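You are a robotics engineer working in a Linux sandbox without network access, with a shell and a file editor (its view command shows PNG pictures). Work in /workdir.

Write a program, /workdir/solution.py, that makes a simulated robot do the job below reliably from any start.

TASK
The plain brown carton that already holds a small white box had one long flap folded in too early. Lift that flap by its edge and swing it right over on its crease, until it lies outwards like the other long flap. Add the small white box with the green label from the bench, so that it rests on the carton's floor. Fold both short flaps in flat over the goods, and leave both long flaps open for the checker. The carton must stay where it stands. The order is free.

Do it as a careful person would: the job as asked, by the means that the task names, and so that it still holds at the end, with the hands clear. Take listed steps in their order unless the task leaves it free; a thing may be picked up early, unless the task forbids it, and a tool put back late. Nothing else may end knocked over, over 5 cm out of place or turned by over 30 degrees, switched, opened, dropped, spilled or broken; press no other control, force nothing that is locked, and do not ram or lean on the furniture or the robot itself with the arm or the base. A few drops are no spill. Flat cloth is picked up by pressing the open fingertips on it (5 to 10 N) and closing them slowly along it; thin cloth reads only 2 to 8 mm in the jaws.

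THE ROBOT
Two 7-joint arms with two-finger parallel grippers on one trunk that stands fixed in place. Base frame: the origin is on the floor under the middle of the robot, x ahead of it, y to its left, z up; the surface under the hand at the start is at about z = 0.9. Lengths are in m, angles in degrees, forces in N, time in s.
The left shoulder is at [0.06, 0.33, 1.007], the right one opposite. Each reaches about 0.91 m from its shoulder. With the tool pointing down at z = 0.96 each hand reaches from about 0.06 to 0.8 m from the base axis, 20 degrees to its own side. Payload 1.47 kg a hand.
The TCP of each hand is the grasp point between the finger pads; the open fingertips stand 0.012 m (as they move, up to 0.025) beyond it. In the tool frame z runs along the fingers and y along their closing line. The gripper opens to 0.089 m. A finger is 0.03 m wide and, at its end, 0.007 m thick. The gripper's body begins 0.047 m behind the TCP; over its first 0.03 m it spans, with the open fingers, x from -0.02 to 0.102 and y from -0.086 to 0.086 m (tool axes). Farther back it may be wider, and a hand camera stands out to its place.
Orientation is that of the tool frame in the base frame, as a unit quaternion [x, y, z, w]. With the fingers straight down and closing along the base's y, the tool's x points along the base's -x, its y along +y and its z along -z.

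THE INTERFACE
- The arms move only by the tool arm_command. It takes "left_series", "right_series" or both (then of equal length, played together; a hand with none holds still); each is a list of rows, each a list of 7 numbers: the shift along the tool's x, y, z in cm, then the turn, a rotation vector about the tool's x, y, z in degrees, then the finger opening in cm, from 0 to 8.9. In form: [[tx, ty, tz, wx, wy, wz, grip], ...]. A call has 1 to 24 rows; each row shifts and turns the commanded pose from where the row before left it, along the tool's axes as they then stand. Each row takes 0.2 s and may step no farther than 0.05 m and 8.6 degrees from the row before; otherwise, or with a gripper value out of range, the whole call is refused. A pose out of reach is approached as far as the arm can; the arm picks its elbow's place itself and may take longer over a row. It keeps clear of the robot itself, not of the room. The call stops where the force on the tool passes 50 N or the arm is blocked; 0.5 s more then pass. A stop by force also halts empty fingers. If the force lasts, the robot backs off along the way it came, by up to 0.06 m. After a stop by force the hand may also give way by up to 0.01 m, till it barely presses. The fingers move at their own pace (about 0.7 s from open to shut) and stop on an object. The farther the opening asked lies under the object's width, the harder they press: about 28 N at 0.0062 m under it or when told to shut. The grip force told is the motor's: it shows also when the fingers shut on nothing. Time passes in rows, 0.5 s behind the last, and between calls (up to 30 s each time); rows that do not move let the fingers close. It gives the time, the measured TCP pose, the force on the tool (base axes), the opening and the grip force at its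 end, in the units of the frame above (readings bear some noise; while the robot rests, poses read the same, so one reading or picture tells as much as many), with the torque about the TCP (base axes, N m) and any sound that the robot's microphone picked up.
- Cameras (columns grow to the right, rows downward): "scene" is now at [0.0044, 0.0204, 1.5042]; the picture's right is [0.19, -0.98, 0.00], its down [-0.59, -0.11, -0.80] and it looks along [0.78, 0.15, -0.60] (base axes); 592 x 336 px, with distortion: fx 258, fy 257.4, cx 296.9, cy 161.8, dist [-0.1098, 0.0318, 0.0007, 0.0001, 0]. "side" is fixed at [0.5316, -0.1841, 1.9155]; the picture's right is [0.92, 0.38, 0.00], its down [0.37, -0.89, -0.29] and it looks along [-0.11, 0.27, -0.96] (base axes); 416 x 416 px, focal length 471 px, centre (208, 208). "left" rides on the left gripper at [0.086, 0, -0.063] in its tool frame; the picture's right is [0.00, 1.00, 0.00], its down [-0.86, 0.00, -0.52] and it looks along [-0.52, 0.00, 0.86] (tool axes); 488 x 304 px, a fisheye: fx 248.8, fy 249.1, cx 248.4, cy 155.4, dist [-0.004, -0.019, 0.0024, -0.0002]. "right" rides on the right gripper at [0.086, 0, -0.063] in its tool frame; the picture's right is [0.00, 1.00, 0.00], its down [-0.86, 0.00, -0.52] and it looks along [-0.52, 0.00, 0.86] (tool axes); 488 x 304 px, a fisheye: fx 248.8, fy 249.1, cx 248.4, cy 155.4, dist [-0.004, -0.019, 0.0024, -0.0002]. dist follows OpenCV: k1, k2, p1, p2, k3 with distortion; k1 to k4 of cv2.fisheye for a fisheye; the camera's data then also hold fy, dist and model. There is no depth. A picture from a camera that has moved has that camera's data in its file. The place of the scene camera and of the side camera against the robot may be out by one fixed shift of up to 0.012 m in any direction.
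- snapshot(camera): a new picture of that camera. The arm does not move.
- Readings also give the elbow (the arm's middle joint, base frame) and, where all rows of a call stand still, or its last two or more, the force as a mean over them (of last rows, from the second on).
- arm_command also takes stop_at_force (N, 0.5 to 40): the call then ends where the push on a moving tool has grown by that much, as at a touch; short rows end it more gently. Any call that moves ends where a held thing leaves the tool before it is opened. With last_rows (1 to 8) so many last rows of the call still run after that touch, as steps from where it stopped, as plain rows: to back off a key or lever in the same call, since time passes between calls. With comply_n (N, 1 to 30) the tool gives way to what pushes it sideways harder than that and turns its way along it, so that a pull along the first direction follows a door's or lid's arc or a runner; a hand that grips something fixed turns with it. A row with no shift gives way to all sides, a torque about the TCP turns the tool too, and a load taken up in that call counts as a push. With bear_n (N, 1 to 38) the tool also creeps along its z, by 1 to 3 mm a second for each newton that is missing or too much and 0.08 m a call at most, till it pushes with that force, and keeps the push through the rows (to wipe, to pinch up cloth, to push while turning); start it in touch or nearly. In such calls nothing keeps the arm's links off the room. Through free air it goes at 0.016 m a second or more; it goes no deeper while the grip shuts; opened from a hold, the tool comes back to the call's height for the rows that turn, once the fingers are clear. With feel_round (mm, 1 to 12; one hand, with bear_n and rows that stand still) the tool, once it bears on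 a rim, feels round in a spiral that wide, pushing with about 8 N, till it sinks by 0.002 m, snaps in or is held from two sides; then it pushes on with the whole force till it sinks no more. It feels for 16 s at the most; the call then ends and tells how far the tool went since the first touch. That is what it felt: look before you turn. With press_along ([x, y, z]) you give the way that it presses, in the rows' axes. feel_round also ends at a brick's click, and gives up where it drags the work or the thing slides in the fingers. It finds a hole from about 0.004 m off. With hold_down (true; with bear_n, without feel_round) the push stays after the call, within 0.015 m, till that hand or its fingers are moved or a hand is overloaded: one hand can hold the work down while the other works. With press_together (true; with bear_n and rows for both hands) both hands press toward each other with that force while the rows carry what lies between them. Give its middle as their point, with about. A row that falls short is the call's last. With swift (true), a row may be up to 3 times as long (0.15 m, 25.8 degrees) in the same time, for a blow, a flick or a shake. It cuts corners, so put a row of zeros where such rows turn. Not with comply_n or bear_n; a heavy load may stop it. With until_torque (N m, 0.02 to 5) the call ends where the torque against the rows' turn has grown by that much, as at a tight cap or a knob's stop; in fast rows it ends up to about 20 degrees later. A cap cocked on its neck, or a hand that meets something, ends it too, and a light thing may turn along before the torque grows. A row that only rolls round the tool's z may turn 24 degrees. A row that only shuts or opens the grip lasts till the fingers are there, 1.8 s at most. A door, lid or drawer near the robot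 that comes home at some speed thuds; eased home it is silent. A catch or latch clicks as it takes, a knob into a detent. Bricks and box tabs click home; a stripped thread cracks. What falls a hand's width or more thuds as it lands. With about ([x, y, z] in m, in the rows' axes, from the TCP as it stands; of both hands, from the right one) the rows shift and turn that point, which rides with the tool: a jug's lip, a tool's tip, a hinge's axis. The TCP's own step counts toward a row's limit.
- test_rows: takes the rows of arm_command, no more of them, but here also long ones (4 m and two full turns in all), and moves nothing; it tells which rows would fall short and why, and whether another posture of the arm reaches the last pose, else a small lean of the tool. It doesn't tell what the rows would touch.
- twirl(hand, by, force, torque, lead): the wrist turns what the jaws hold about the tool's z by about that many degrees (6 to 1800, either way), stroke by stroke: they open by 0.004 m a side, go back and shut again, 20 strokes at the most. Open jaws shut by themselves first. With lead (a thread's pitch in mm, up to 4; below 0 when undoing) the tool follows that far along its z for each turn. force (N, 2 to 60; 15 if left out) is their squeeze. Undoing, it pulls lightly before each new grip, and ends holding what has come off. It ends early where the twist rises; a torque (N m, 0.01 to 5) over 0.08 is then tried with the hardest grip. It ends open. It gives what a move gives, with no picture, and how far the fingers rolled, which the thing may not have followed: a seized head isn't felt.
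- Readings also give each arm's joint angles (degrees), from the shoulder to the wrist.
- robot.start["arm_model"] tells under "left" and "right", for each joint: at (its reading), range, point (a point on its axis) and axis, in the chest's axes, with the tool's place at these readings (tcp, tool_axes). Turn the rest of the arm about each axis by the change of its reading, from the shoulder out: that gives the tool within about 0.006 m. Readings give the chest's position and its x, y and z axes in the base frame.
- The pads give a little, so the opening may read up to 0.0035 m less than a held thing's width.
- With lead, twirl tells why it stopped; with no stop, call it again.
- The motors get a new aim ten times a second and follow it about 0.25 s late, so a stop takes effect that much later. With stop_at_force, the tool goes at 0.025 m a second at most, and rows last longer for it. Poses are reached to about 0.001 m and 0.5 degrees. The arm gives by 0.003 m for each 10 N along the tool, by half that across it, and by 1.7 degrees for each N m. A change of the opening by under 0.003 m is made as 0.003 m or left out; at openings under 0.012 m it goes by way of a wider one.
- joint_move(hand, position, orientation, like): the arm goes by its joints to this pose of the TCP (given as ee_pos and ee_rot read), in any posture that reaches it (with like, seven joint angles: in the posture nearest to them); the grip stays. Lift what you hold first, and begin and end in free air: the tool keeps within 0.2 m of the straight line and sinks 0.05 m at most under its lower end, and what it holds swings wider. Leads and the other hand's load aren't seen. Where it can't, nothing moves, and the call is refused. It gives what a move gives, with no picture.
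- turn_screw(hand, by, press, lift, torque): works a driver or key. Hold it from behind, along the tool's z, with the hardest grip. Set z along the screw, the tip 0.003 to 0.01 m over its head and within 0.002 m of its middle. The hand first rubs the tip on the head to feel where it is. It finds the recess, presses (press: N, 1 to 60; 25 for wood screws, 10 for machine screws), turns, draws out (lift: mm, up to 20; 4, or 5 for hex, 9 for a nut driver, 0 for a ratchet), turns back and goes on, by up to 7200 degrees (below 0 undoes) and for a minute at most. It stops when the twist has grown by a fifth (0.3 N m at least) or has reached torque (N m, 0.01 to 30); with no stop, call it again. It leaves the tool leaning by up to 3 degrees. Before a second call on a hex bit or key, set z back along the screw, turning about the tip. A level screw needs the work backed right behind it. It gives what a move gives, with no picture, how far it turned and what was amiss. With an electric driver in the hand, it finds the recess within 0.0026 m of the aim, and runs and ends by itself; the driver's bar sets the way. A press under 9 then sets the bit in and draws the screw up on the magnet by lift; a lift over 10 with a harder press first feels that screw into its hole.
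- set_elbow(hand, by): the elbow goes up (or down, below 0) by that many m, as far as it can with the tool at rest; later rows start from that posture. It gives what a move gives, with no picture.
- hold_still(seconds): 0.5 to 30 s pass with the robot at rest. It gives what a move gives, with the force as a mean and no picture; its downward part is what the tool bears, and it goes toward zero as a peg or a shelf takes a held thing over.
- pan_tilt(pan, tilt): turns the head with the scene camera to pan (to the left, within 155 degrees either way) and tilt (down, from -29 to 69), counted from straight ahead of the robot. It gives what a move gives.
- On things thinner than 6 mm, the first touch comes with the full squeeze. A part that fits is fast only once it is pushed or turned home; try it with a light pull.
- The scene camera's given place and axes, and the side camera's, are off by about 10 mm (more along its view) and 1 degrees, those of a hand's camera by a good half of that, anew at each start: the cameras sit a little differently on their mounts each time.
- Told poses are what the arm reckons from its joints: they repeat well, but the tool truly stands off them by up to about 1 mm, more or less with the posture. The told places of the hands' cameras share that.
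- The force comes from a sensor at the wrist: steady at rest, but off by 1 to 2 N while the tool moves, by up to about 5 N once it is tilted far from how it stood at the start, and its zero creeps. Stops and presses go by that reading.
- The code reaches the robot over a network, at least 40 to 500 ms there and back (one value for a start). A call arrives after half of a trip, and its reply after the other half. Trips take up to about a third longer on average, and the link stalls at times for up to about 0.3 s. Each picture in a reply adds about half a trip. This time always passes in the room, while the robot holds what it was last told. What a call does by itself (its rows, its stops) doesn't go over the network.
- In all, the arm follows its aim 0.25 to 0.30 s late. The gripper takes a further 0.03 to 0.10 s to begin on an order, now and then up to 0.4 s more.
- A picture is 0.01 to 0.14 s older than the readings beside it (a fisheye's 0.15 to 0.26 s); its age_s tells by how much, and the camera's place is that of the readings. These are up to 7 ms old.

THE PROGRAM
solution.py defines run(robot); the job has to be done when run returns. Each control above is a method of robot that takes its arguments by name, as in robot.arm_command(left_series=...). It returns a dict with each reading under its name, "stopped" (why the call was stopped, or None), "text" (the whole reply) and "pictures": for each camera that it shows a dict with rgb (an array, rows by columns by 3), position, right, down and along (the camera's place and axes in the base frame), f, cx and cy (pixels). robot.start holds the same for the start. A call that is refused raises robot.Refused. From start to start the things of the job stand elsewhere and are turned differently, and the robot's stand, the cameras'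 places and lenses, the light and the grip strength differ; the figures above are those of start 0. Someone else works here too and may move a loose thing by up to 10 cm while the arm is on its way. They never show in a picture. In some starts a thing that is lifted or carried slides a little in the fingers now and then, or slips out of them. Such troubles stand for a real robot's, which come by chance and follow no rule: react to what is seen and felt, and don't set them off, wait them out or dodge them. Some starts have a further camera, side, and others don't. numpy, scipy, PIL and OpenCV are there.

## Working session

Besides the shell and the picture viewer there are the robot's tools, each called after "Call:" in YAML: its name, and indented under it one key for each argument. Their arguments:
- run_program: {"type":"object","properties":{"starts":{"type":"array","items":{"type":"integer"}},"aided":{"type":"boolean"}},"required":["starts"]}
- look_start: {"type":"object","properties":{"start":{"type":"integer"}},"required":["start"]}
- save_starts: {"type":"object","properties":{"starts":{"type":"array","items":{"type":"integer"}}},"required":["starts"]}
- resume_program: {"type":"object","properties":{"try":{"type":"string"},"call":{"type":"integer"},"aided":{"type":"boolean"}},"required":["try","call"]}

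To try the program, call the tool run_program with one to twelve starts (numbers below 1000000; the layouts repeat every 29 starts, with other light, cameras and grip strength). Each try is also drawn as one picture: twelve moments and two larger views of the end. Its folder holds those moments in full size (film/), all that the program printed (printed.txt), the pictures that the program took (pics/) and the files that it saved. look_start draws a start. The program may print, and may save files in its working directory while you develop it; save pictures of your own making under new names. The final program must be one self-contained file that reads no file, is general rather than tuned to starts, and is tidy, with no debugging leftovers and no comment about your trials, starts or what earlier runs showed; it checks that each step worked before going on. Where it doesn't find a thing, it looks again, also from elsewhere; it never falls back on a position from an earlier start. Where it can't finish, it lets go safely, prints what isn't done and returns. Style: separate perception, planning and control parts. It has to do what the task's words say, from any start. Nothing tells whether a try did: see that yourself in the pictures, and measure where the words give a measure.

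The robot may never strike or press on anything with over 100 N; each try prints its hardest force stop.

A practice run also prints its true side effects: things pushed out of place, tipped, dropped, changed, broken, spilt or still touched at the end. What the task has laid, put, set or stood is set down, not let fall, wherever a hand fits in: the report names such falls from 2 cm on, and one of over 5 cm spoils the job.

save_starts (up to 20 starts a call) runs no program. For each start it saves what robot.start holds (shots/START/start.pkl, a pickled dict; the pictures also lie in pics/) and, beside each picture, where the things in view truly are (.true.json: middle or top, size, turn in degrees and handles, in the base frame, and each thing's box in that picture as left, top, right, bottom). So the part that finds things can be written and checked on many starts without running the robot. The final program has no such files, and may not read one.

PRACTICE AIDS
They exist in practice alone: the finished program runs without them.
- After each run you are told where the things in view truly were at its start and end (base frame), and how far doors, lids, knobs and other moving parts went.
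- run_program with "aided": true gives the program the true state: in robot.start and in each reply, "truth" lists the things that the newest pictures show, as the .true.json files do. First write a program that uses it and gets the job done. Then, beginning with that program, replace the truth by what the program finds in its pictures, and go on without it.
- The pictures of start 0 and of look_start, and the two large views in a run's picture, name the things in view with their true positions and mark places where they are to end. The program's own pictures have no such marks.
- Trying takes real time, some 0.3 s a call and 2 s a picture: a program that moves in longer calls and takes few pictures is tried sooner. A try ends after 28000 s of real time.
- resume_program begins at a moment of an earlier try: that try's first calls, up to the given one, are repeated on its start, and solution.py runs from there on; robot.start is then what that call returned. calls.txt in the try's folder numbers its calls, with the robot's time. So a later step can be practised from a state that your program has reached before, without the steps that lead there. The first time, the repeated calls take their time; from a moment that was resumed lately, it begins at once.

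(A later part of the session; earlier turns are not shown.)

View /workdir/runs/025_start149/film.png

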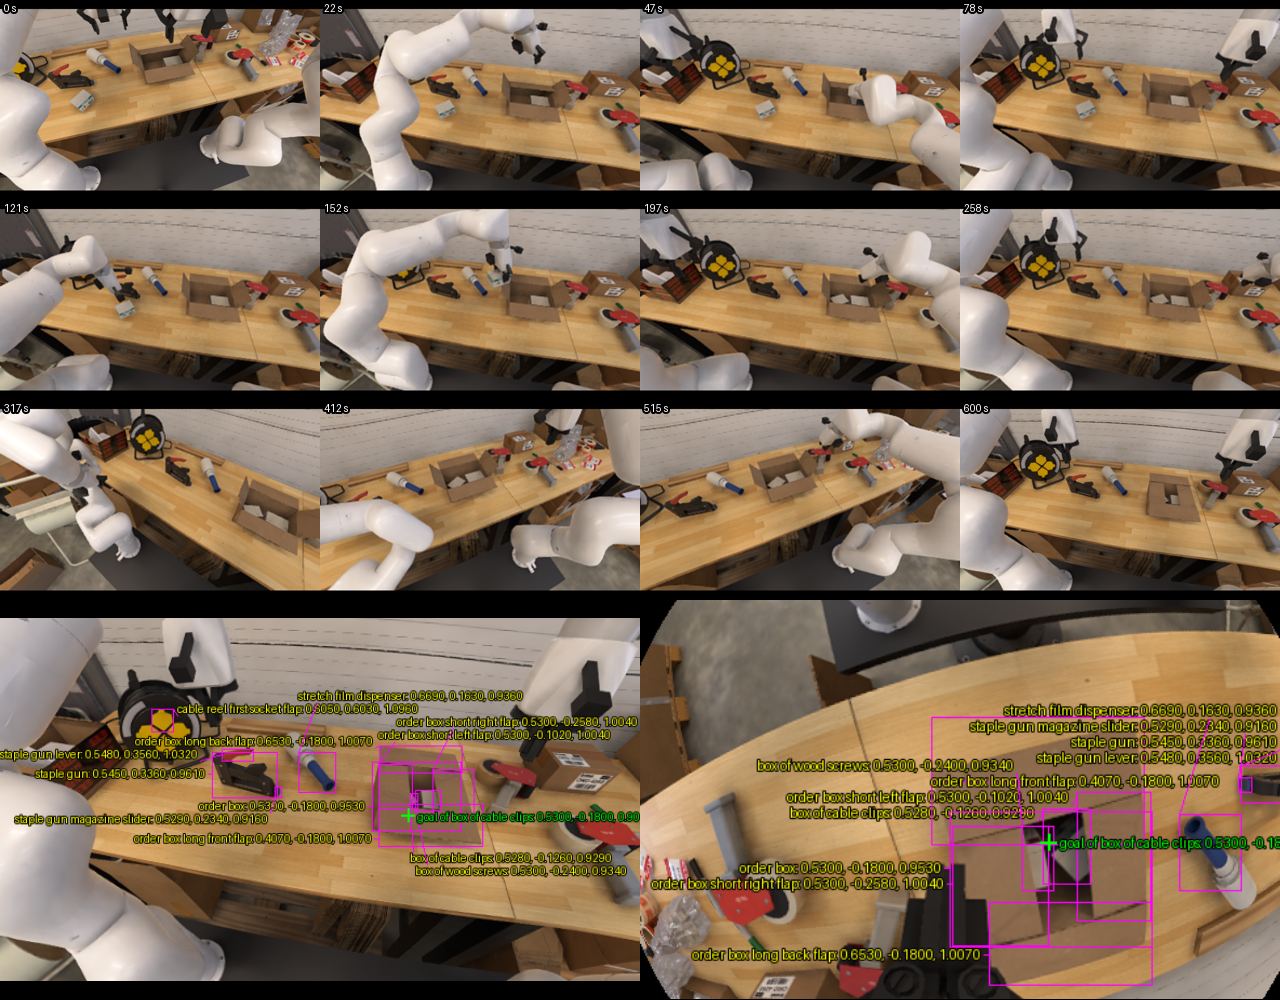

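```bash
cd /workdir; ls runs/025_start149/pics | grep png | tr '\n' ' '; for d in runs/025_*; do echo; echo $d $(tail -1 $d/calls.txt); cat $d/printed.txt; done
```

```text
000_left.png 000_right.png 000_scene.png 000_side.png 008_scene.png 009_left.png 010_right.png 017_left.png 020_left.png 029_right.png 033_right.png 048_right.png 051_right.png 060_scene.png 061_left.png 062_right.png 069_left.png 072_left.png 076_left.png 080_left.png 083_left.png 088_left.png 091_left.png 095_left.png 098_left.png 101_left.png 105_left.png 108_left.png 111_left.png 117_left.png 129_right.png 133_right.png 139_left.png 143_left.png 148_left.png 151_left.png 158_right.png 161_right.png 169_scene.png 170_left.png 171_right.png 176_left.png 180_left.png 188_left.png 192_left.png 197_left.png 201_left.png 211_scene.png 212_left.png 213_right.png 218_left.png 221_left.png 228_right.png 231_right.png 240_left.png 244_left.png 249_left.png 253_left.png 256_left.png 259_left.png 267_right.png 270_right.png 273_right.png 277_right.png 283_left.png 286_left.png 289_left.png 293_left.png 299_right.png 302_right.png 305_right.png 309_right.png 336_right.png 339_right.png 346_scene.png 347_left.png 348_right.png 
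runs/025_start146 164 330.8 s snapshot
Done.

runs/025_start147 146 280.3 s snapshot
Done.

runs/025_start149 308 599.9 s snapshot
Done.

runs/025_start151 162 284.9 s snapshot
Done.

runs/025_start153 151 259.0 s snapshot
Done.

runs/025_start156 176 359.6 s snapshot
Trying again: the box was moved.
Done.

runs/025_start157 280 484.9 s snapshot
Trying again: the box slipped out of the fingers.
Trying again: the box was moved.
Trying again: the box slipped out of the fingers.
Done.

runs/025_start158 155 279.8 s snapshot
Done.

runs/025_start159 151 293.5 s snapshot
Done.

runs/025_start160 150 291.4 s snapshot
Done.

runs/025_start161 150 334.8 s snapshot
Done.

runs/025_start162 151 263.7 s snapshot
Done.
```

```bash
cd /workdir; cat solution.py | sed -n 1,700p
```

```text
"""Open the carton's folded-in long flap, add the small white box, fold the short flaps.

Parts: shapes (carton, boxes and hand as cuboids), perception (fitting these shapes to
pictures), planning (grips, paths and flap strokes), control (the arms) and the job itself.
Lengths are in m and angles in degrees; places are in the base frame.
"""
from contextlib import suppress
from dataclasses import dataclass, replace
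from functools import cached_property, lru_cache
from itertools import islice, product

import cv2
import numpy as np
from scipy import ndimage
from scipy.spatial.transform import Rotation, Slerp

# ----------------------------------------------------------------------------- shapes

UP = np.array([0.0, 0.0, 1.0])
BENCH_Z = 0.9
CARD = 0.004                                # thickness of the card
CARTON_HALF = np.array([0.085, 0.12])       # across and along the carton, outside
RIM = 0.106
FLAP_LENGTH = 0.0808
BOX_SIZE = (0.09, 0.065, 0.05)              # the box to add
BOX_STANCES = (BOX_SIZE, (0.05, 0.065, 0.09), (0.09, 0.05, 0.065))      # flat, on its end, on its side
GOODS_SIZE = (0.1, 0.07, 0.06)              # the box that is in the carton already

# Flap name: (way inwards in the carton's axes, crease from the middle, crease height, half width)
FLAPS = {
    "front": (np.array([1.0, 0.0, 0.0]), 0.083, 0.108, 0.1185),
    "back": (np.array([-1.0, 0.0, 0.0]), 0.083, 0.108, 0.1185),
    "left": (np.array([0.0, -1.0, 0.0]), 0.118, 0.103, 0.0783),
    "right": (np.array([0.0, 1.0, 0.0]), 0.118, 0.103, 0.0783),
}
LONG_FLAPS, SHORT_FLAPS = ("front", "back"), ("left", "right")

SHOULDERS = {"left": np.array([0.06, 0.33, 1.007]), "right": np.array([0.06, -0.33, 1.007])}
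WRIST = np.array([0.0, 0.0, -0.247])        # where the last two joints' axes are nearest, in the tool frame
UPPER_ARM, FOREARM = 0.293, 0.35
WRIST_OFFSET = 0.076                        # between the last two joints' axes
WIDEST = 0.089                              # the gripper's opening


def turn(axis, degrees):
    return Rotation.from_rotvec(np.radians(degrees) * np.eye(3)["xyz".index(axis)]).as_matrix()


def heading(vector):
    return np.degrees(np.arctan2(vector[1], vector[0]))


def norm(vectors):
    return np.sqrt(np.einsum("...i,...i", vectors, vectors))


@dataclass
class Pose:
    place: np.ndarray
    axes: np.ndarray

    def to_base(self, points):
        return self.place + np.asarray(points) @ self.axes.T

    def to_local(self, points):
        return (np.asarray(points) - self.place) @ self.axes

    def shifted(self, shift):
        return replace(self, place=self.place + shift)

    def backed(self, by):
        return self.shifted(-by * self.axes[:, 2])

    def turned(self, turning):
        """Turned about its own axes."""
        return replace(self, axes=self.axes @ turning)

    def angle_to(self, other):
        return np.degrees(Rotation.from_matrix(self.axes.T @ other.axes).magnitude())

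    def carry(self, local):
        """A pose or block given in this pose's frame, in the base frame."""
        return replace(local, place=self.to_base(local.place), axes=self.axes @ local.axes)

    def relative(self, other):
        """A pose or block of the base frame, in this pose's frame."""
        return replace(other, place=self.to_local(other.place), axes=self.axes.T @ other.axes)


@dataclass
class Block(Pose):
    half: np.ndarray

    @classmethod
    def between(cls, low, high):
        low, high = np.array(low, float), np.array(high, float)
        return cls((low + high) / 2, np.eye(3), np.abs(high - low) / 2)

    @classmethod
    def beam(cls, start, end, half_width, half_thickness):
        along = (end - start) / norm(end - start)
        across = np.cross(along, (1, 0, 0)) / norm(along[1:])
        return cls((start + end) / 2, np.column_stack([np.cross(across, along), across, along]),
                   np.array([half_width, half_thickness, norm(end - start) / 2]))

    def grown(self, by):
        return replace(self, half=self.half + by)

    def corners(self):
        return self.to_base(self.half * np.array(list(product((-1, 1), repeat=3))))

    def coordinates(self, points):
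        """As to_local, but in three rows, which is faster for many points."""
        return self.axes.T @ points.reshape(-1, 3).T - (self.place @ self.axes)[:, None]

    def distance(self, points):
        """Signed distance of points from the surface."""
        over = np.abs(self.coordinates(points)) - self.half[:, None]
        return (np.linalg.norm(np.maximum(over, 0), axis=0) + np.minimum(over.max(0), 0)).reshape(points.shape[:-1])

    def hides(self, eye, points):
        """Whether the lines of sight from eye pass through the block before they end at points."""
        start = self.coordinates(eye)
        pace = 1 / (self.coordinates(points) - start + 1e-12)
        middle, spread = -start * pace, self.half[:, None] * np.abs(pace)
        enter, leave = (middle - spread).max(0), (middle + spread).min(0)
        return ((enter < leave) & (enter < 1) & (leave > 0)).reshape(points.shape[:-1])

    def surface(self, spacing):
        """Points on the surface, edges and corners included."""
        ticks = [np.linspace(-1, 1, int(np.ceil(2 * h / spacing)) + 1) for h in self.half]
        grid = np.stack(np.meshgrid(*ticks), -1).reshape(-1, 3)
        return self.to_base(grid[np.abs(grid).max(1) == 1] * self.half)


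@dataclass
class Carton:
    """Its frame lies on the bench, x across the carton and away from the robot.

    A flap's angle is 0 where it lies flat inwards and 180 where it lies flat outwards.
    """
    place: np.ndarray
    yaw: float
    angles: dict

    @property
    def pose(self):
        return Pose(self.place, turn("z", self.yaw))

    def flap_frame(self, name, angle):
        """At the crease's middle: x to the flap's edge, z the way that it opens."""
        inwards, offset, height, _ = FLAPS[name]
        cos, sin = np.cos(np.radians(angle)), np.sin(np.radians(angle))
        axes = np.column_stack([cos * inwards + sin * UP, np.cross(UP, inwards), cos * UP - sin * inwards])
        return self.pose.carry(Pose(height * UP - offset * inwards, axes))

    def flap(self, name):
        width = FLAPS[name][3]
        sheet = Block.between((0, -width, -CARD / 2), (FLAP_LENGTH, width, CARD / 2))
        return self.flap_frame(name, self.angles[name]).carry(sheet)

    def walls(self):
        (x, y), pose, low = CARTON_HALF, self.pose, FLAPS["left"][2] - CARD / 2
        walls = [Block.between((s * x, -y, 0), (s * (x - CARD), y, RIM)) for s in (-1, 1)]
        walls += [Block.between((-x, s * y, 0), (x, s * (y - CARD), low)) for s in (-1, 1)]
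        return [pose.carry(wall) for wall in walls]

    def blocks(self):
        return [self.flap(name) for name in FLAPS] + self.walls()

    def contains(self, points, margin=0.0):
        return np.all(np.abs(self.pose.to_local(points)[..., :2]) < CARTON_HALF + margin, axis=-1)


def standing_box(x, y, floor, yaw, size):
    return Block(np.array([x, y, floor + size[2] / 2]), turn("z", yaw), np.array(size) / 2)


def lies_flat(box):
    return box.half.argmin() == 2


def restanced(box):
    """The same box with its axes named as in BOX_STANCES: z is the one that points upwards most."""
    upper = np.abs(box.axes[2]).argmax()
    stance = min(BOX_STANCES, key=lambda size: abs(size[2] - 2 * box.half[upper]))
    x, z = box.axes[:, np.abs(2 * box.half - stance[0]).argmin()], box.axes[:, upper] * np.sign(box.axes[2, upper])
    return Block(box.place, np.column_stack([x, np.cross(z, x), z]), np.array(stance) / 2)


def tool_axes(yaw, lean=0.0, roll=0.0):
    """Fingers down, at yaw 0 with the camera on the robot's side; lean swings them to the camera's side."""
    return turn("z", yaw) @ np.diag([-1.0, 1.0, -1.0]) @ turn("y", lean) @ turn("x", roll)


def fingertip_reach(opening):
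    """How far the fingertips stand beyond the TCP: they swing on links."""
    return np.sqrt(0.055 ** 2 - (opening / 2 - 0.009) ** 2) - 0.03


def finger_blocks(opening):
    """Both fingers with their links, in the tool frame."""
    pad, tip = opening / 2, fingertip_reach(opening)
    knuckle = [np.interp(opening, (0, 0.065, WIDEST), track)
               for track in ((0.048, 0.075, 0.0825), (-0.037, -0.056, -0.067))]
    blocks = []
    for mirror in np.array([(1, 1, 1), (1, -1, 1)]):
        joints = mirror * np.array([(0, pad + 0.011, tip - 0.04), (0, pad + 0.03, tip - 0.061),
                                    (0, *knuckle), (0, 0.041, -0.088)])
        blocks += [Block.between(mirror * (-0.015, pad, tip), mirror * (0.015, pad + 0.007, tip - 0.014)),
                   Block.between(mirror * (-0.015, pad, tip - 0.014), mirror * (0.015, pad + 0.015, tip - 0.045))]
        blocks += [Block.beam(start, end, half_width, 0.005)
                   for start, end, half_width in zip(joints, joints[1:], (0.012, 0.007, 0.007))]
    return blocks


HAND_BODY = [Block.between((-0.022, -0.052, -0.047), (0.022, 0.052, -0.08)),
             Block.between((-0.038, -0.05, -0.08), (0.038, 0.05, -0.2)),
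             Block.between((-0.056, -0.017, -0.075), (-0.03, 0.017, -0.125)),
             Block.between((0.066, -0.017, -0.05), (0.108, 0.017, -0.1)),
             Block.between((0.038, -0.008, -0.085), (0.08, 0.008, -0.125))]


@lru_cache
def hand_points(opening):
    return np.vstack([block.surface(0.01) for block in finger_blocks(opening)]
                     + [block.surface(0.018) for block in HAND_BODY])


# ----------------------------------------------------------------------------- perception

MOUNT_SPREAD = {"scene": np.array([0.01] * 3 + [0.015] * 3),
                "left": np.array([0.004] * 3 + [0.007] * 3),
                "right": np.array([0.004] * 3 + [0.007] * 3)}
FAINT_EDGE, CLEAR_EDGE = 0.02, 0.08         # change of colour per pixel, relative to the brightness
CLOSE_UP = 1300                             # pixels per m from which the label's band may pass for a box's edge


class View:
    """One picture with its camera.

    For each camera, mounts holds its shift and turn on its mount, and casts how warm the bench looks to it.
    """

    def __init__(self, name, picture, mounts, casts, robot_blocks):
        self.name, self.picture, self.mounts, self.casts, self.robot_blocks = name, picture, mounts, casts, robot_blocks
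        self.rgb = cv2.GaussianBlur(picture["rgb"].astype(np.float32), (0, 0), 0.7)
        self.told = Pose(np.array(picture["position"], float),
                         np.column_stack([picture["right"], picture["down"], picture["along"]]))

    def camera(self, mount=None):
        mount = self.mounts[self.name] if mount is None else mount
        return self.told.carry(Pose(mount[:3], Rotation.from_rotvec(mount[3:]).as_matrix()))

    def project(self, points, mount=None):
        picture = self.picture
        x, y, z = np.moveaxis(self.camera(mount).to_local(points), -1, 0)
        k = picture.get("dist", np.zeros(5))
        if picture.get("model") == "fisheye":
            radius = np.hypot(x, y) + 1e-9
            angle = np.arctan2(radius, z)
            sq = np.minimum(angle, 1.5) ** 2
            scale = angle * (1 + sq * (k[0] + sq * (k[1] + sq * (k[2] + sq * k[3])))) / radius
            x, y = x * scale, y * scale
        else:
            x, y = x / np.maximum(z, 1e-3), y / np.maximum(z, 1e-3)
            sq = np.minimum(x * x + y * y, 2.5)
            scale = 1 + sq * (k[0] + sq * (k[1] + sq * k[4]))
            x, y = (x * scale + 2 * k[2] * x * y + k[3] * (sq + 2 * x * x),
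                    y * scale + 2 * k[3] * x * y + k[2] * (sq + 2 * y * y))
        return np.stack([picture["cx"] + picture["f"] * x,
                         picture["cy"] + picture.get("fy", picture["f"]) * y], -1)

    def project_edges(self, points, tangents):
        """The points' pixels, and the edges' directions there."""
        pixels = self.project(points)
        ways = self.project(points + 0.002 * tangents) - pixels
        return pixels, ways / (norm(ways)[..., None] + 1e-9)

    def framed(self, pixels, border=3):
        """Whether pixels lie in the picture, clear of a fisheye's dark corners."""
        size = np.array(self.rgb.shape[1::-1])
        inside = np.all((pixels > border) & (pixels < size - 1 - border), axis=-1)
        if self.picture.get("model") == "fisheye":
            inside &= norm(pixels - size / 2) < 0.52 * size[0]
        return inside

    def sees(self, points, blocks=()):
        eye = self.camera().place
        seen = self.framed(self.project(points))
        for block in list(blocks) + self.robot_blocks:
            seen &= ~block.hides(eye, points)
        return seen

    @cached_property
    def colours(self):
        """Masks of the colours that matter, judged against the bench's wood.

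        Card may fill a picture and pass for wood, so white is judged by the camera's first picture, an overview.
        """
        red, green, blue = np.moveaxis(np.log(self.rgb + 8), -1, 0)
        tone = np.stack([red - blue, red - green, green], -1)
        woody = tone[(np.abs(tone[..., 0] - 0.7) < 0.3) & (np.abs(tone[..., 1] - 0.23) < 0.16)]
        if len(woody) < 500:
            woody = np.array([[0.67, 0.24, 5.0]])
        wood = woody[woody[:, 2] >= np.percentile(woody[:, 2], 50)]
        warmth, redness, light = np.moveaxis(tone - np.median(wood, axis=0), -1, 0)
        pallor = self.casts.setdefault(self.name, np.percentile(wood[:, 0], 80)) - tone[..., 0]
        masks = {"wood": (warmth > -0.2) & (warmth < 0.35) & (np.abs(redness - 0.02) < 0.11) & (light > -0.8),
                 "card": (np.abs(warmth + 0.07) < 0.22) & (np.abs(redness - 0.02) < 0.1) & (light < -0.15),
                 "white": (np.abs(pallor - 0.565) < 0.285) & (np.abs(redness + 0.17) < 0.14) & (light > -1.1),
                 "green": (redness < -0.25) & (np.abs(warmth - redness + 0.36) < 0.18) & (light > -1.3)}
        masks["white"] |= masks["green"]
        masks["print"] = ndimage.binary_erosion(ndimage.binary_closing(masks["white"], iterations=2), iterations=3)
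        band = ndimage.binary_opening(ndimage.binary_closing(masks["green"], iterations=4), iterations=4)
        masks["band"] = ndimage.binary_dilation(band, iterations=4)
        return {name: mask.astype(np.float32) for name, mask in masks.items()}

    @cached_property
    def edge_field(self):
        """The blurred direction of edges, as cosine and sine of twice their angle."""
        level = norm(self.rgb)[..., None] + 40
        down, right = (part / level for part in np.gradient(self.rgb, axis=(0, 1)))
        field = np.stack([np.sum(down * down - right * right, -1), -2 * np.sum(down * right, -1)], -1)
        field /= norm(field)[..., None] + (2 * FAINT_EDGE) ** 2
        return cv2.GaussianBlur(field.astype(np.float32), (0, 0), 2.0)

    def shows(self, colour, points):
        return sample(self.colours[colour], self.project(points))

    def sweep(self, blocks, shifts, spacing):
< truncated lines 332-410 >
...stack([-ways[:, 1], ways[:, 0]], -1)
        span = np.maximum(2.0, search * self.zoom)
        steps = np.arange(-np.ceil(span.max()) - 2, np.ceil(span.max()) + 3)
        line = pixels[:, None] + steps[:, None] * normals[:, None]
        profile = sum(sample(self.view.rgb, line + t * ways[:, None]) for t in (-1.5, 0, 1.5)) / 3
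        contrast = norm(profile[:, 2:] - profile[:, :-2]) / 2 / (norm(profile[:, 1:-1]) + 40)
        before, peak, after, steps = contrast[:, :-2], contrast[:, 1:-1], contrast[:, 2:], steps[2:-2]
        merit = np.minimum(peak, 2 * CLEAR_EDGE) * np.exp(-(steps / span[:, None]) ** 2)
        merit *= (peak >= before) & (peak > after) & (np.abs(steps) <= span[:, None])
        for colour, doubt in (("print", 0.8), ("band", self.zoom[:, None] > CLOSE_UP)):
            merit *= 1 - doubt * sample(self.view.colours[colour], line[:, 2:-2])
        best = (np.arange(len(merit)), merit.argmax(1))
        bend = np.maximum(2 * peak[best] - before[best] - after[best], 1e-6)
        miss = steps[best[1]] + np.clip((after[best] - before[best]) / (2 * bend), -0.5, 0.5)
        return pixels + miss[:, None] * normals, normals, miss, peak[best] * (merit[best] > 0)

    def support(self, slack=0.0015):
        """For each point, from 0 to 1, how well an edge in the picture bears it out."""
        if not len(self.points):
            return np.zeros(0)
        _, _, miss, contrast = self.match(2 * slack)
        allowed = np.maximum(1.2, slack * self.zoom)
        return np.clip(contrast / FAINT_EDGE - 0.5, 0, 1) * np.exp(-(miss / allowed) ** 2 / 2)


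def fit_edges(shape, start, spread, views, searches, calibrate=False):
    """Fits a shape's parameters, and with calibrate also the cameras' mounts, to the edges in views.

    shape(parameters) gives the blocks and the options of Outline.of; spread says how far each
    parameter may lie from start; searches is the falling series of distances to look for edges.
    """
    names = sorted({view.name for view in views}) if calibrate else []
    mounts, count = views[0].mounts, len(start)
    prior = np.concatenate([start] + [np.zeros(6) for _ in names])
    spread = np.concatenate([spread] + [MOUNT_SPREAD[name] for name in names])
    state = np.concatenate([start] + [mounts[name] for name in names])

    def mount_of(name, values):
        return values[count:].reshape(-1, 6)[names.index(name)] if calibrate else None

    for search in searches:
        blocks, options = shape(state[:count])
        outlines = [o for o in (Outline.of(view, blocks, **options) for view in views) if len(o.points)]
        if not outlines:
            break
        targets, normals, _, contrast = (np.concatenate(part) for part in zip(*(o.match(search) for o in outlines)))
        scale = np.maximum(0.7, 0.3 * search * np.concatenate([o.zoom for o in outlines]))

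        def misses(values):
            moved = shape(values[:count])[0]
            pixels = np.vstack([o.view.project(o.placed(moved), mount_of(o.view.name, values)) for o in outlines])
            return np.sum((pixels - targets) * normals, axis=1)

        miss = misses(state)
        slopes = np.column_stack([(misses(state + 0.01 * nudge) - miss) / 0.01 for nudge in np.diag(spread)])
        trust = np.clip((contrast - FAINT_EDGE / 2) / CLEAR_EDGE, 0, 1) / scale ** 2
        step = np.zeros(len(state))
        for softness in (3, 2, 1.5, 1, 1):
            weighted = slopes.T * trust / (1 + ((miss + slopes @ step) / (softness * scale)) ** 2) ** 2
            step = -np.linalg.solve(weighted @ slopes + np.eye(len(state)),
                                    weighted @ miss + (state - prior) / spread)
        state = state + step * spread
        for name in names:
            mounts[name] = mount_of(name, state).copy()
    return state[:count]


WIDE_SEARCH = (0.025, 0.02, 0.015, 0.01, 0.007, 0.005, 0.003, 0.003)
NEAR_SEARCH = (0.008, 0.005, 0.003, 0.003)
SURE, LIKELY, POSSIBLE = 0.8, 0.6, 0.3      # levels of support


def grid(xs, ys, step, z=0.0):
    """Points on a level rectangle."""
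    x, y = np.meshgrid(np.arange(xs[0], xs[1], step), np.arange(ys[0], ys[1], step), indexing="ij")
    return np.stack([x, y, np.full_like(x, z)], -1)


def distinct(scored, count, apart):
    """The best things of a list of (score, thing), each more than apart from the better ones."""
    kept = []
    for _, thing in sorted(scored, key=lambda pair: -pair[0]):
        if len(kept) < count and all(norm(thing.place - other.place) > apart for other in kept):
            kept.append(thing)
    return kept


def carton_support(views, carton):
    """From 0 to 1, how well the views bear the carton out."""
    flaps = [carton.flap(name) for name in FLAPS]
    support = np.concatenate([Outline.of(view, flaps, carton.walls(), flaps=True).support() for view in views])
    return support.sum() / max(len(support), 40)


def fit_carton(carton, views, searches, calibrate=False):
    def unpack(values):
        return Carton(np.array([values[0], values[1], BENCH_Z]), values[2], dict(zip(FLAPS, values[3:])))

    def shape(values):
        moved = unpack(values)
        return [moved.flap(name) for name in FLAPS], dict(screens=moved.walls(), flaps=True)

    start = np.array([*carton.place[:2], carton.yaw] + [carton.angles[name] for name in FLAPS])
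    return unpack(fit_edges(shape, start, [0.02, 0.02, 5, 4, 4, 4, 4], views, searches, calibrate))


def realign(view, carton):
    """Turns a camera on its mount so that the carton's edges lie about on the picture's, however far off it was."""
    view.mounts[view.name] = np.zeros(6)
    shifts = grid((-0.08, 0.08), (-0.08, 0.08), 0.004).reshape(-1, 3)
    scores = view.sweep([carton.flap(name) for name in FLAPS], shifts @ view.told.axes.T, 0.012)
    right, down, _ = shifts[scores.argmax()] / norm(carton.place - view.told.place)
    view.mounts[view.name] = np.array([0, 0, 0, down, -right, 0])


def read_flaps(carton, views):
    """The carton with each flap at the angle whose edges the views show best."""
    for name in FLAPS:
        others = [carton.flap(other) for other in FLAPS if other != name] + carton.walls()

        def merit(angle):
            flap = replace(carton, angles={name: angle}).flap(name)
            return sum(np.sum(Outline.of(view, [flap], others, 0.012, flaps=True).support(0.002) - 0.45)
                       for view in views)

        best = max([carton.angles[name], *np.arange(0, 191, 3.0)], key=merit)
        carton = replace(carton, angles={**carton.angles, name: best})
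    return carton


def find_carton(views, angle_sets):
    """Searches the bench for a carton whose flaps stand about as in one of angle_sets."""
    places = grid((0.3, 0.85), (-0.55, 0.55), 0.012).reshape(-1, 3)
    scored = []
    for yaw, angles in product(np.arange(-42, 43, 7.0), angle_sets):
        carton = Carton(BENCH_Z * UP, yaw, angles)
        flaps = [carton.flap(name) for name in FLAPS]
        spots = np.vstack([flap.to_base([(0, s * 0.7 * flap.half[1], 0) for s in (-1, 0, 1)]) for flap in flaps])
        brown = sum(view.shows("card", places[:, None] + spots).mean(1) for view in views)
        likely = np.argsort(-brown)[:200]
        scores = brown[likely] * sum(view.sweep(flaps, places[likely], 0.03) for view in views)
        scored += [(scores[k], replace(carton, place=carton.place + places[likely[k]]))
                   for k in np.argsort(-scores)[:3]]
    mounts, results = views[0].mounts, []
    before = dict(mounts)
    for guess in distinct(scored, 4, 0.02):
        carton = fit_carton(guess, views, WIDE_SEARCH, calibrate=True)
        results.append((carton_support(views, carton), carton))
        mounts.update(before)
    return max(results, key=lambda pair: pair[0])


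# How far a box may lie from a guess: shifts along its own axes, then turns about them (radians)
STANDING = np.array([0.02, 0.02, 0.001, 1e-4, 1e-4, 0.2])
STEADY = np.array([0.004, 0.002, 0.004, 0.01, 0.01, 0.01])
TWISTING = np.array([0.006, 0.006, 0.006, 0.1, 0.05, 0.02])
SLIDING = np.array([0.015, 0.002, 0.015, 0.02, 0.3, 0.02])
LOOSE = np.array([0.015, 0.015, 0.015, 0.3, 0.3, 0.3])
ROUNDING = 0.0005                           # its rounded edges make a box look this much smaller all round


def nudged(box, by):
    return box.shifted(box.axes @ by[:3]).turned(Rotation.from_rotvec(by[3:]).as_matrix())


def top_points(box):
    """Points on the face that is turned upwards most, clear of its edges."""
    upper = np.abs(box.axes[2]).argmax()
    sheet = replace(box, half=(box.half - 0.006) * (np.arange(3) != upper))
    return sheet.surface(0.01) + box.axes[:, upper] * np.copysign(box.half[upper], box.axes[2, upper])


def box_support(views, box, screens):
    """From 0 to 1, how well the views bear out a white box: its edges, and the colour of its top."""
    edges, weights, white = [], [], []
    top = top_points(box)
    for view in views:
        outline = Outline.of(view, [box], screens, 0.005)
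        beyond = box.to_base(outline.local * (1 + 0.006 / box.half))
        edges.append(outline.support() * (1 - 0.4 * outline.outer * view.shows("white", beyond)))
        weights.append(np.where(outline.outer, 1.0, 0.4))
        sight = view.camera().place - top
        white.append(view.shows("white", top[view.sees(top, screens) & (sight[:, 2] > 0.45 * norm(sight))]))
    edges, weights, white = np.concatenate(edges), np.concatenate(weights), np.concatenate(white)
    return edges @ weights / max(weights.sum(), 30) * min(1.0, (white.sum() + 1) / (len(white) + 1) / 0.85)


def explained(view, box, screens):
    """The length of the box's edges that the view bears out, less the length that it doesn't (px)."""
    outline = Outline.of(view, [box.grown(-ROUNDING)], screens, 0.0015)
    _, once = np.unique(view.project(outline.points) // 6, axis=0, return_index=True)
    return 5 * np.sum(2 * outline.support()[once] - 1)


def label_of(view, box, screens):
    """For each point of the box's skin, whether the view shows green there."""
    skin = box.surface(0.002)
    return (view.shows("green", skin) > 0.5) & view.sees(skin, list(screens) + [box.grown(-0.001)])


def lid_behind(views, box, screens):
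    """A box on its end, with its x pointing from its lid to its bottom: the green band lies nearer to the lid."""
    skin = box.surface(0.002)
    ahead = sum(box.to_local(skin[label_of(view, box, screens)])[:, 0].sum() for view in views)
    return box.turned(turn("z", 180)) if ahead > 0 else box


def fit_box(guess, views, screens, freedom):
    """The box near a guess that the views show: its support, and the box."""
    shown = guess.grown(-ROUNDING)
    nudge = fit_edges(lambda values: ([nudged(shown, values)], dict(screens=screens, spacing=0.005)),
                      np.zeros(6), freedom, views, np.minimum((0.012,) + NEAR_SEARCH, freedom[0]))
    return box_support(views, nudged(shown, nudge), screens), nudged(guess, nudge * (freedom > 0.001))


def track_box(known, views, screens, freedom):
    """Like fit_box, but where the fit is poor it starts again from all round the known pose."""
    best = fit_box(known, views, screens, freedom)
    if best[0] > SURE:
        return best
    guesses = [nudged(known, sign * step) for step in np.diag(freedom)[freedom > 0.01] for sign in (-1, -0.5, 0.5, 1)]
    return max([best] + [fit_box(guess, views, screens, freedom) for guess in guesses], key=lambda pair: pair[0])


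def find_held(known, label, pads, view, screens, freedom):
    """The box between the pads (a point). It may have slid and pivoted there since its label was noted."""
    def likeness(box):
        green = label_of(view, box, screens)
        return 2 * np.sum(green & label) / (green.sum() + label.sum() + 20)

    pushed = [known.shifted(by * known.axes[:, 1]) for by in (0, -0.003, 0.003)]      # by the closing fingers
    support, steady = max((fit_box(guess, [view], screens, freedom) for guess in pushed), key=lambda pair: pair[0])
    if support > SURE:
        return steady
    guesses = [nudged(known, np.array([x, 0, z, 0, np.radians(pitch), 0])) for x, z, pitch
               in product(np.arange(-0.048, 0.05, 0.016), (0.012, 0, -0.012, -0.024), (0, -22, 22, -45, 45))]
    fits = [fit_box(guess, [view], screens, np.maximum(freedom, SLIDING))
            for guess in guesses if guess.distance(pads) < 0.02]
    options = [steady] + [box for its_support, box in fits if its_support > POSSIBLE and box.distance(pads) < 0.02]
    lead = max(50, 1000 * (support - 0.5))
    return max(options, key=lambda box: explained(view, box, screens) + 600 * likeness(box) + lead * (box is steady))


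def find_boxes(views, places, sizes, screens):
    """Searches for white boxes that stand on places: (support, box) for each, the best first."""
    found = []
    for size in sizes:
        top = places + (size[2] - 0.01) * UP
        likely = places[sum(view.sees(top, screens) * (view.shows("white", top) - 0.4) for view in views) > 0.3]
        scored = []
        for yaw in np.arange(0, 180, 12.0) if len(likely) else ():
            box = standing_box(0, 0, 0, yaw, size)
            spots = likely[:, None] + box.grown(-0.01).corners()
            scores = sum(view.sweep([box], likely, 0.02) * view.shows("white", spots).mean(1) for view in views)
            scored += [(scores[k], box.shifted(likely[k])) for k in np.argsort(-scores)[:25]]
        guesses = distinct(scored, 3, 0.01) + distinct(scored, 5, 0.06)[1:]
        found += [fit_box(guess, views, screens, STANDING) for guess in guesses]
    return sorted(found, key=lambda pair: -pair[0])


def find_box(views, places, screens):
    """The likeliest box to add on places, whichever way up it stands or leans: its support, and the box."""
    found = find_boxes(views, places, BOX_STANCES, screens)
    if not found:
        return 0.0, None
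    if found[0][0] < SURE:
        loose = [track_box(guess, views, screens, LOOSE) for _, guess in found[:3]]
        found += [(support - 0.1, box) for support, box in loose if can_lean(box, screens)]
    support, box = max(found, key=lambda pair: pair[0])
    return support, restanced(box)


def can_lean(box, blocks):
    """Whether the box is tilted, and sticks neither in the bench nor in the blocks."""
    skin = box.surface(0.01)
    depth = max(BENCH_Z - skin[:, 2].min(), *(-block.distance(skin).min() for block in blocks))
    return np.abs(box.axes[2]).max() < np.cos(np.radians(7)) and depth < 0.005


class Bench:
    """The bench top and the things on it, the carton and the box left out.

    Space counts as taken unless some view shows bare wood through it.
    """
    CELL = 0.006

    def __init__(self, views, carton, box=None):
        self.floor = grid((0.1, 0.9), (-0.7, 0.8), self.CELL, BENCH_Z)
        screens = carton.blocks()
        seen = np.array([view.sees(self.floor, screens) for view in views])
        wood = np.sum(seen & [view.shows("wood", self.floor) > 0.9 for view in views], axis=0)
```

```bash
cd /workdir; ls src dev; python3 - <<'E'
from PIL import Image
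names=['111_left','117_left','129_right','133_right','139_left','143_left','148_left','151_left','299_right','302_right','305_right','309_right']
W,H=488,304
im=Image.new('RGB',(W*3,H*4))
for i,n in enumerate(names):
    im.paste(Image.open(f'runs/025_start149/pics/{n}.png').convert('RGB'),((i%3)*W,(i//3)*H))
im.save('/tmp/m149.png')
E
```

```text
dev:
both.sh
brief.sh
cal.pkl
cam.py
data.py
e1.py
e2.py
e3.py
e4.py
ed.py
final_v1.py
final_v2.py
first.pkl
held2.pkl
insp.pkl
lib0.py
mkheld.py
show.sh
showlog.py
t1.py
t10.py
t11.py
t12.py
t13.py
t14.py
t2.py
t20.py
t21.py
t22.py
t23.py
t24.py
t25.py
t26.py
t27.py
t28.py
t3.py
t30.py
t31.py
t32.py
t33.py
t34.py
t35.py
t36.py
t37.py
t4.py
t40.py
t41.py
t42.py
t43.py
t44.py
t45.py
t46.py
t47.py
t48.py
t5.py
t50.py
t51.py
t52.py
t53.py
t54.py
t55.py
t56.py
t57.py
t58.py
t59.py
t6.py
t60.py
t61.py
t62.py
t7.py
t8.py
t9.py
tb.sh
topple.py
wrap.py

src:
a_geometry.py
b_fit.py
c_find.py
d_plan.py
e_control.py
f_job.py
```

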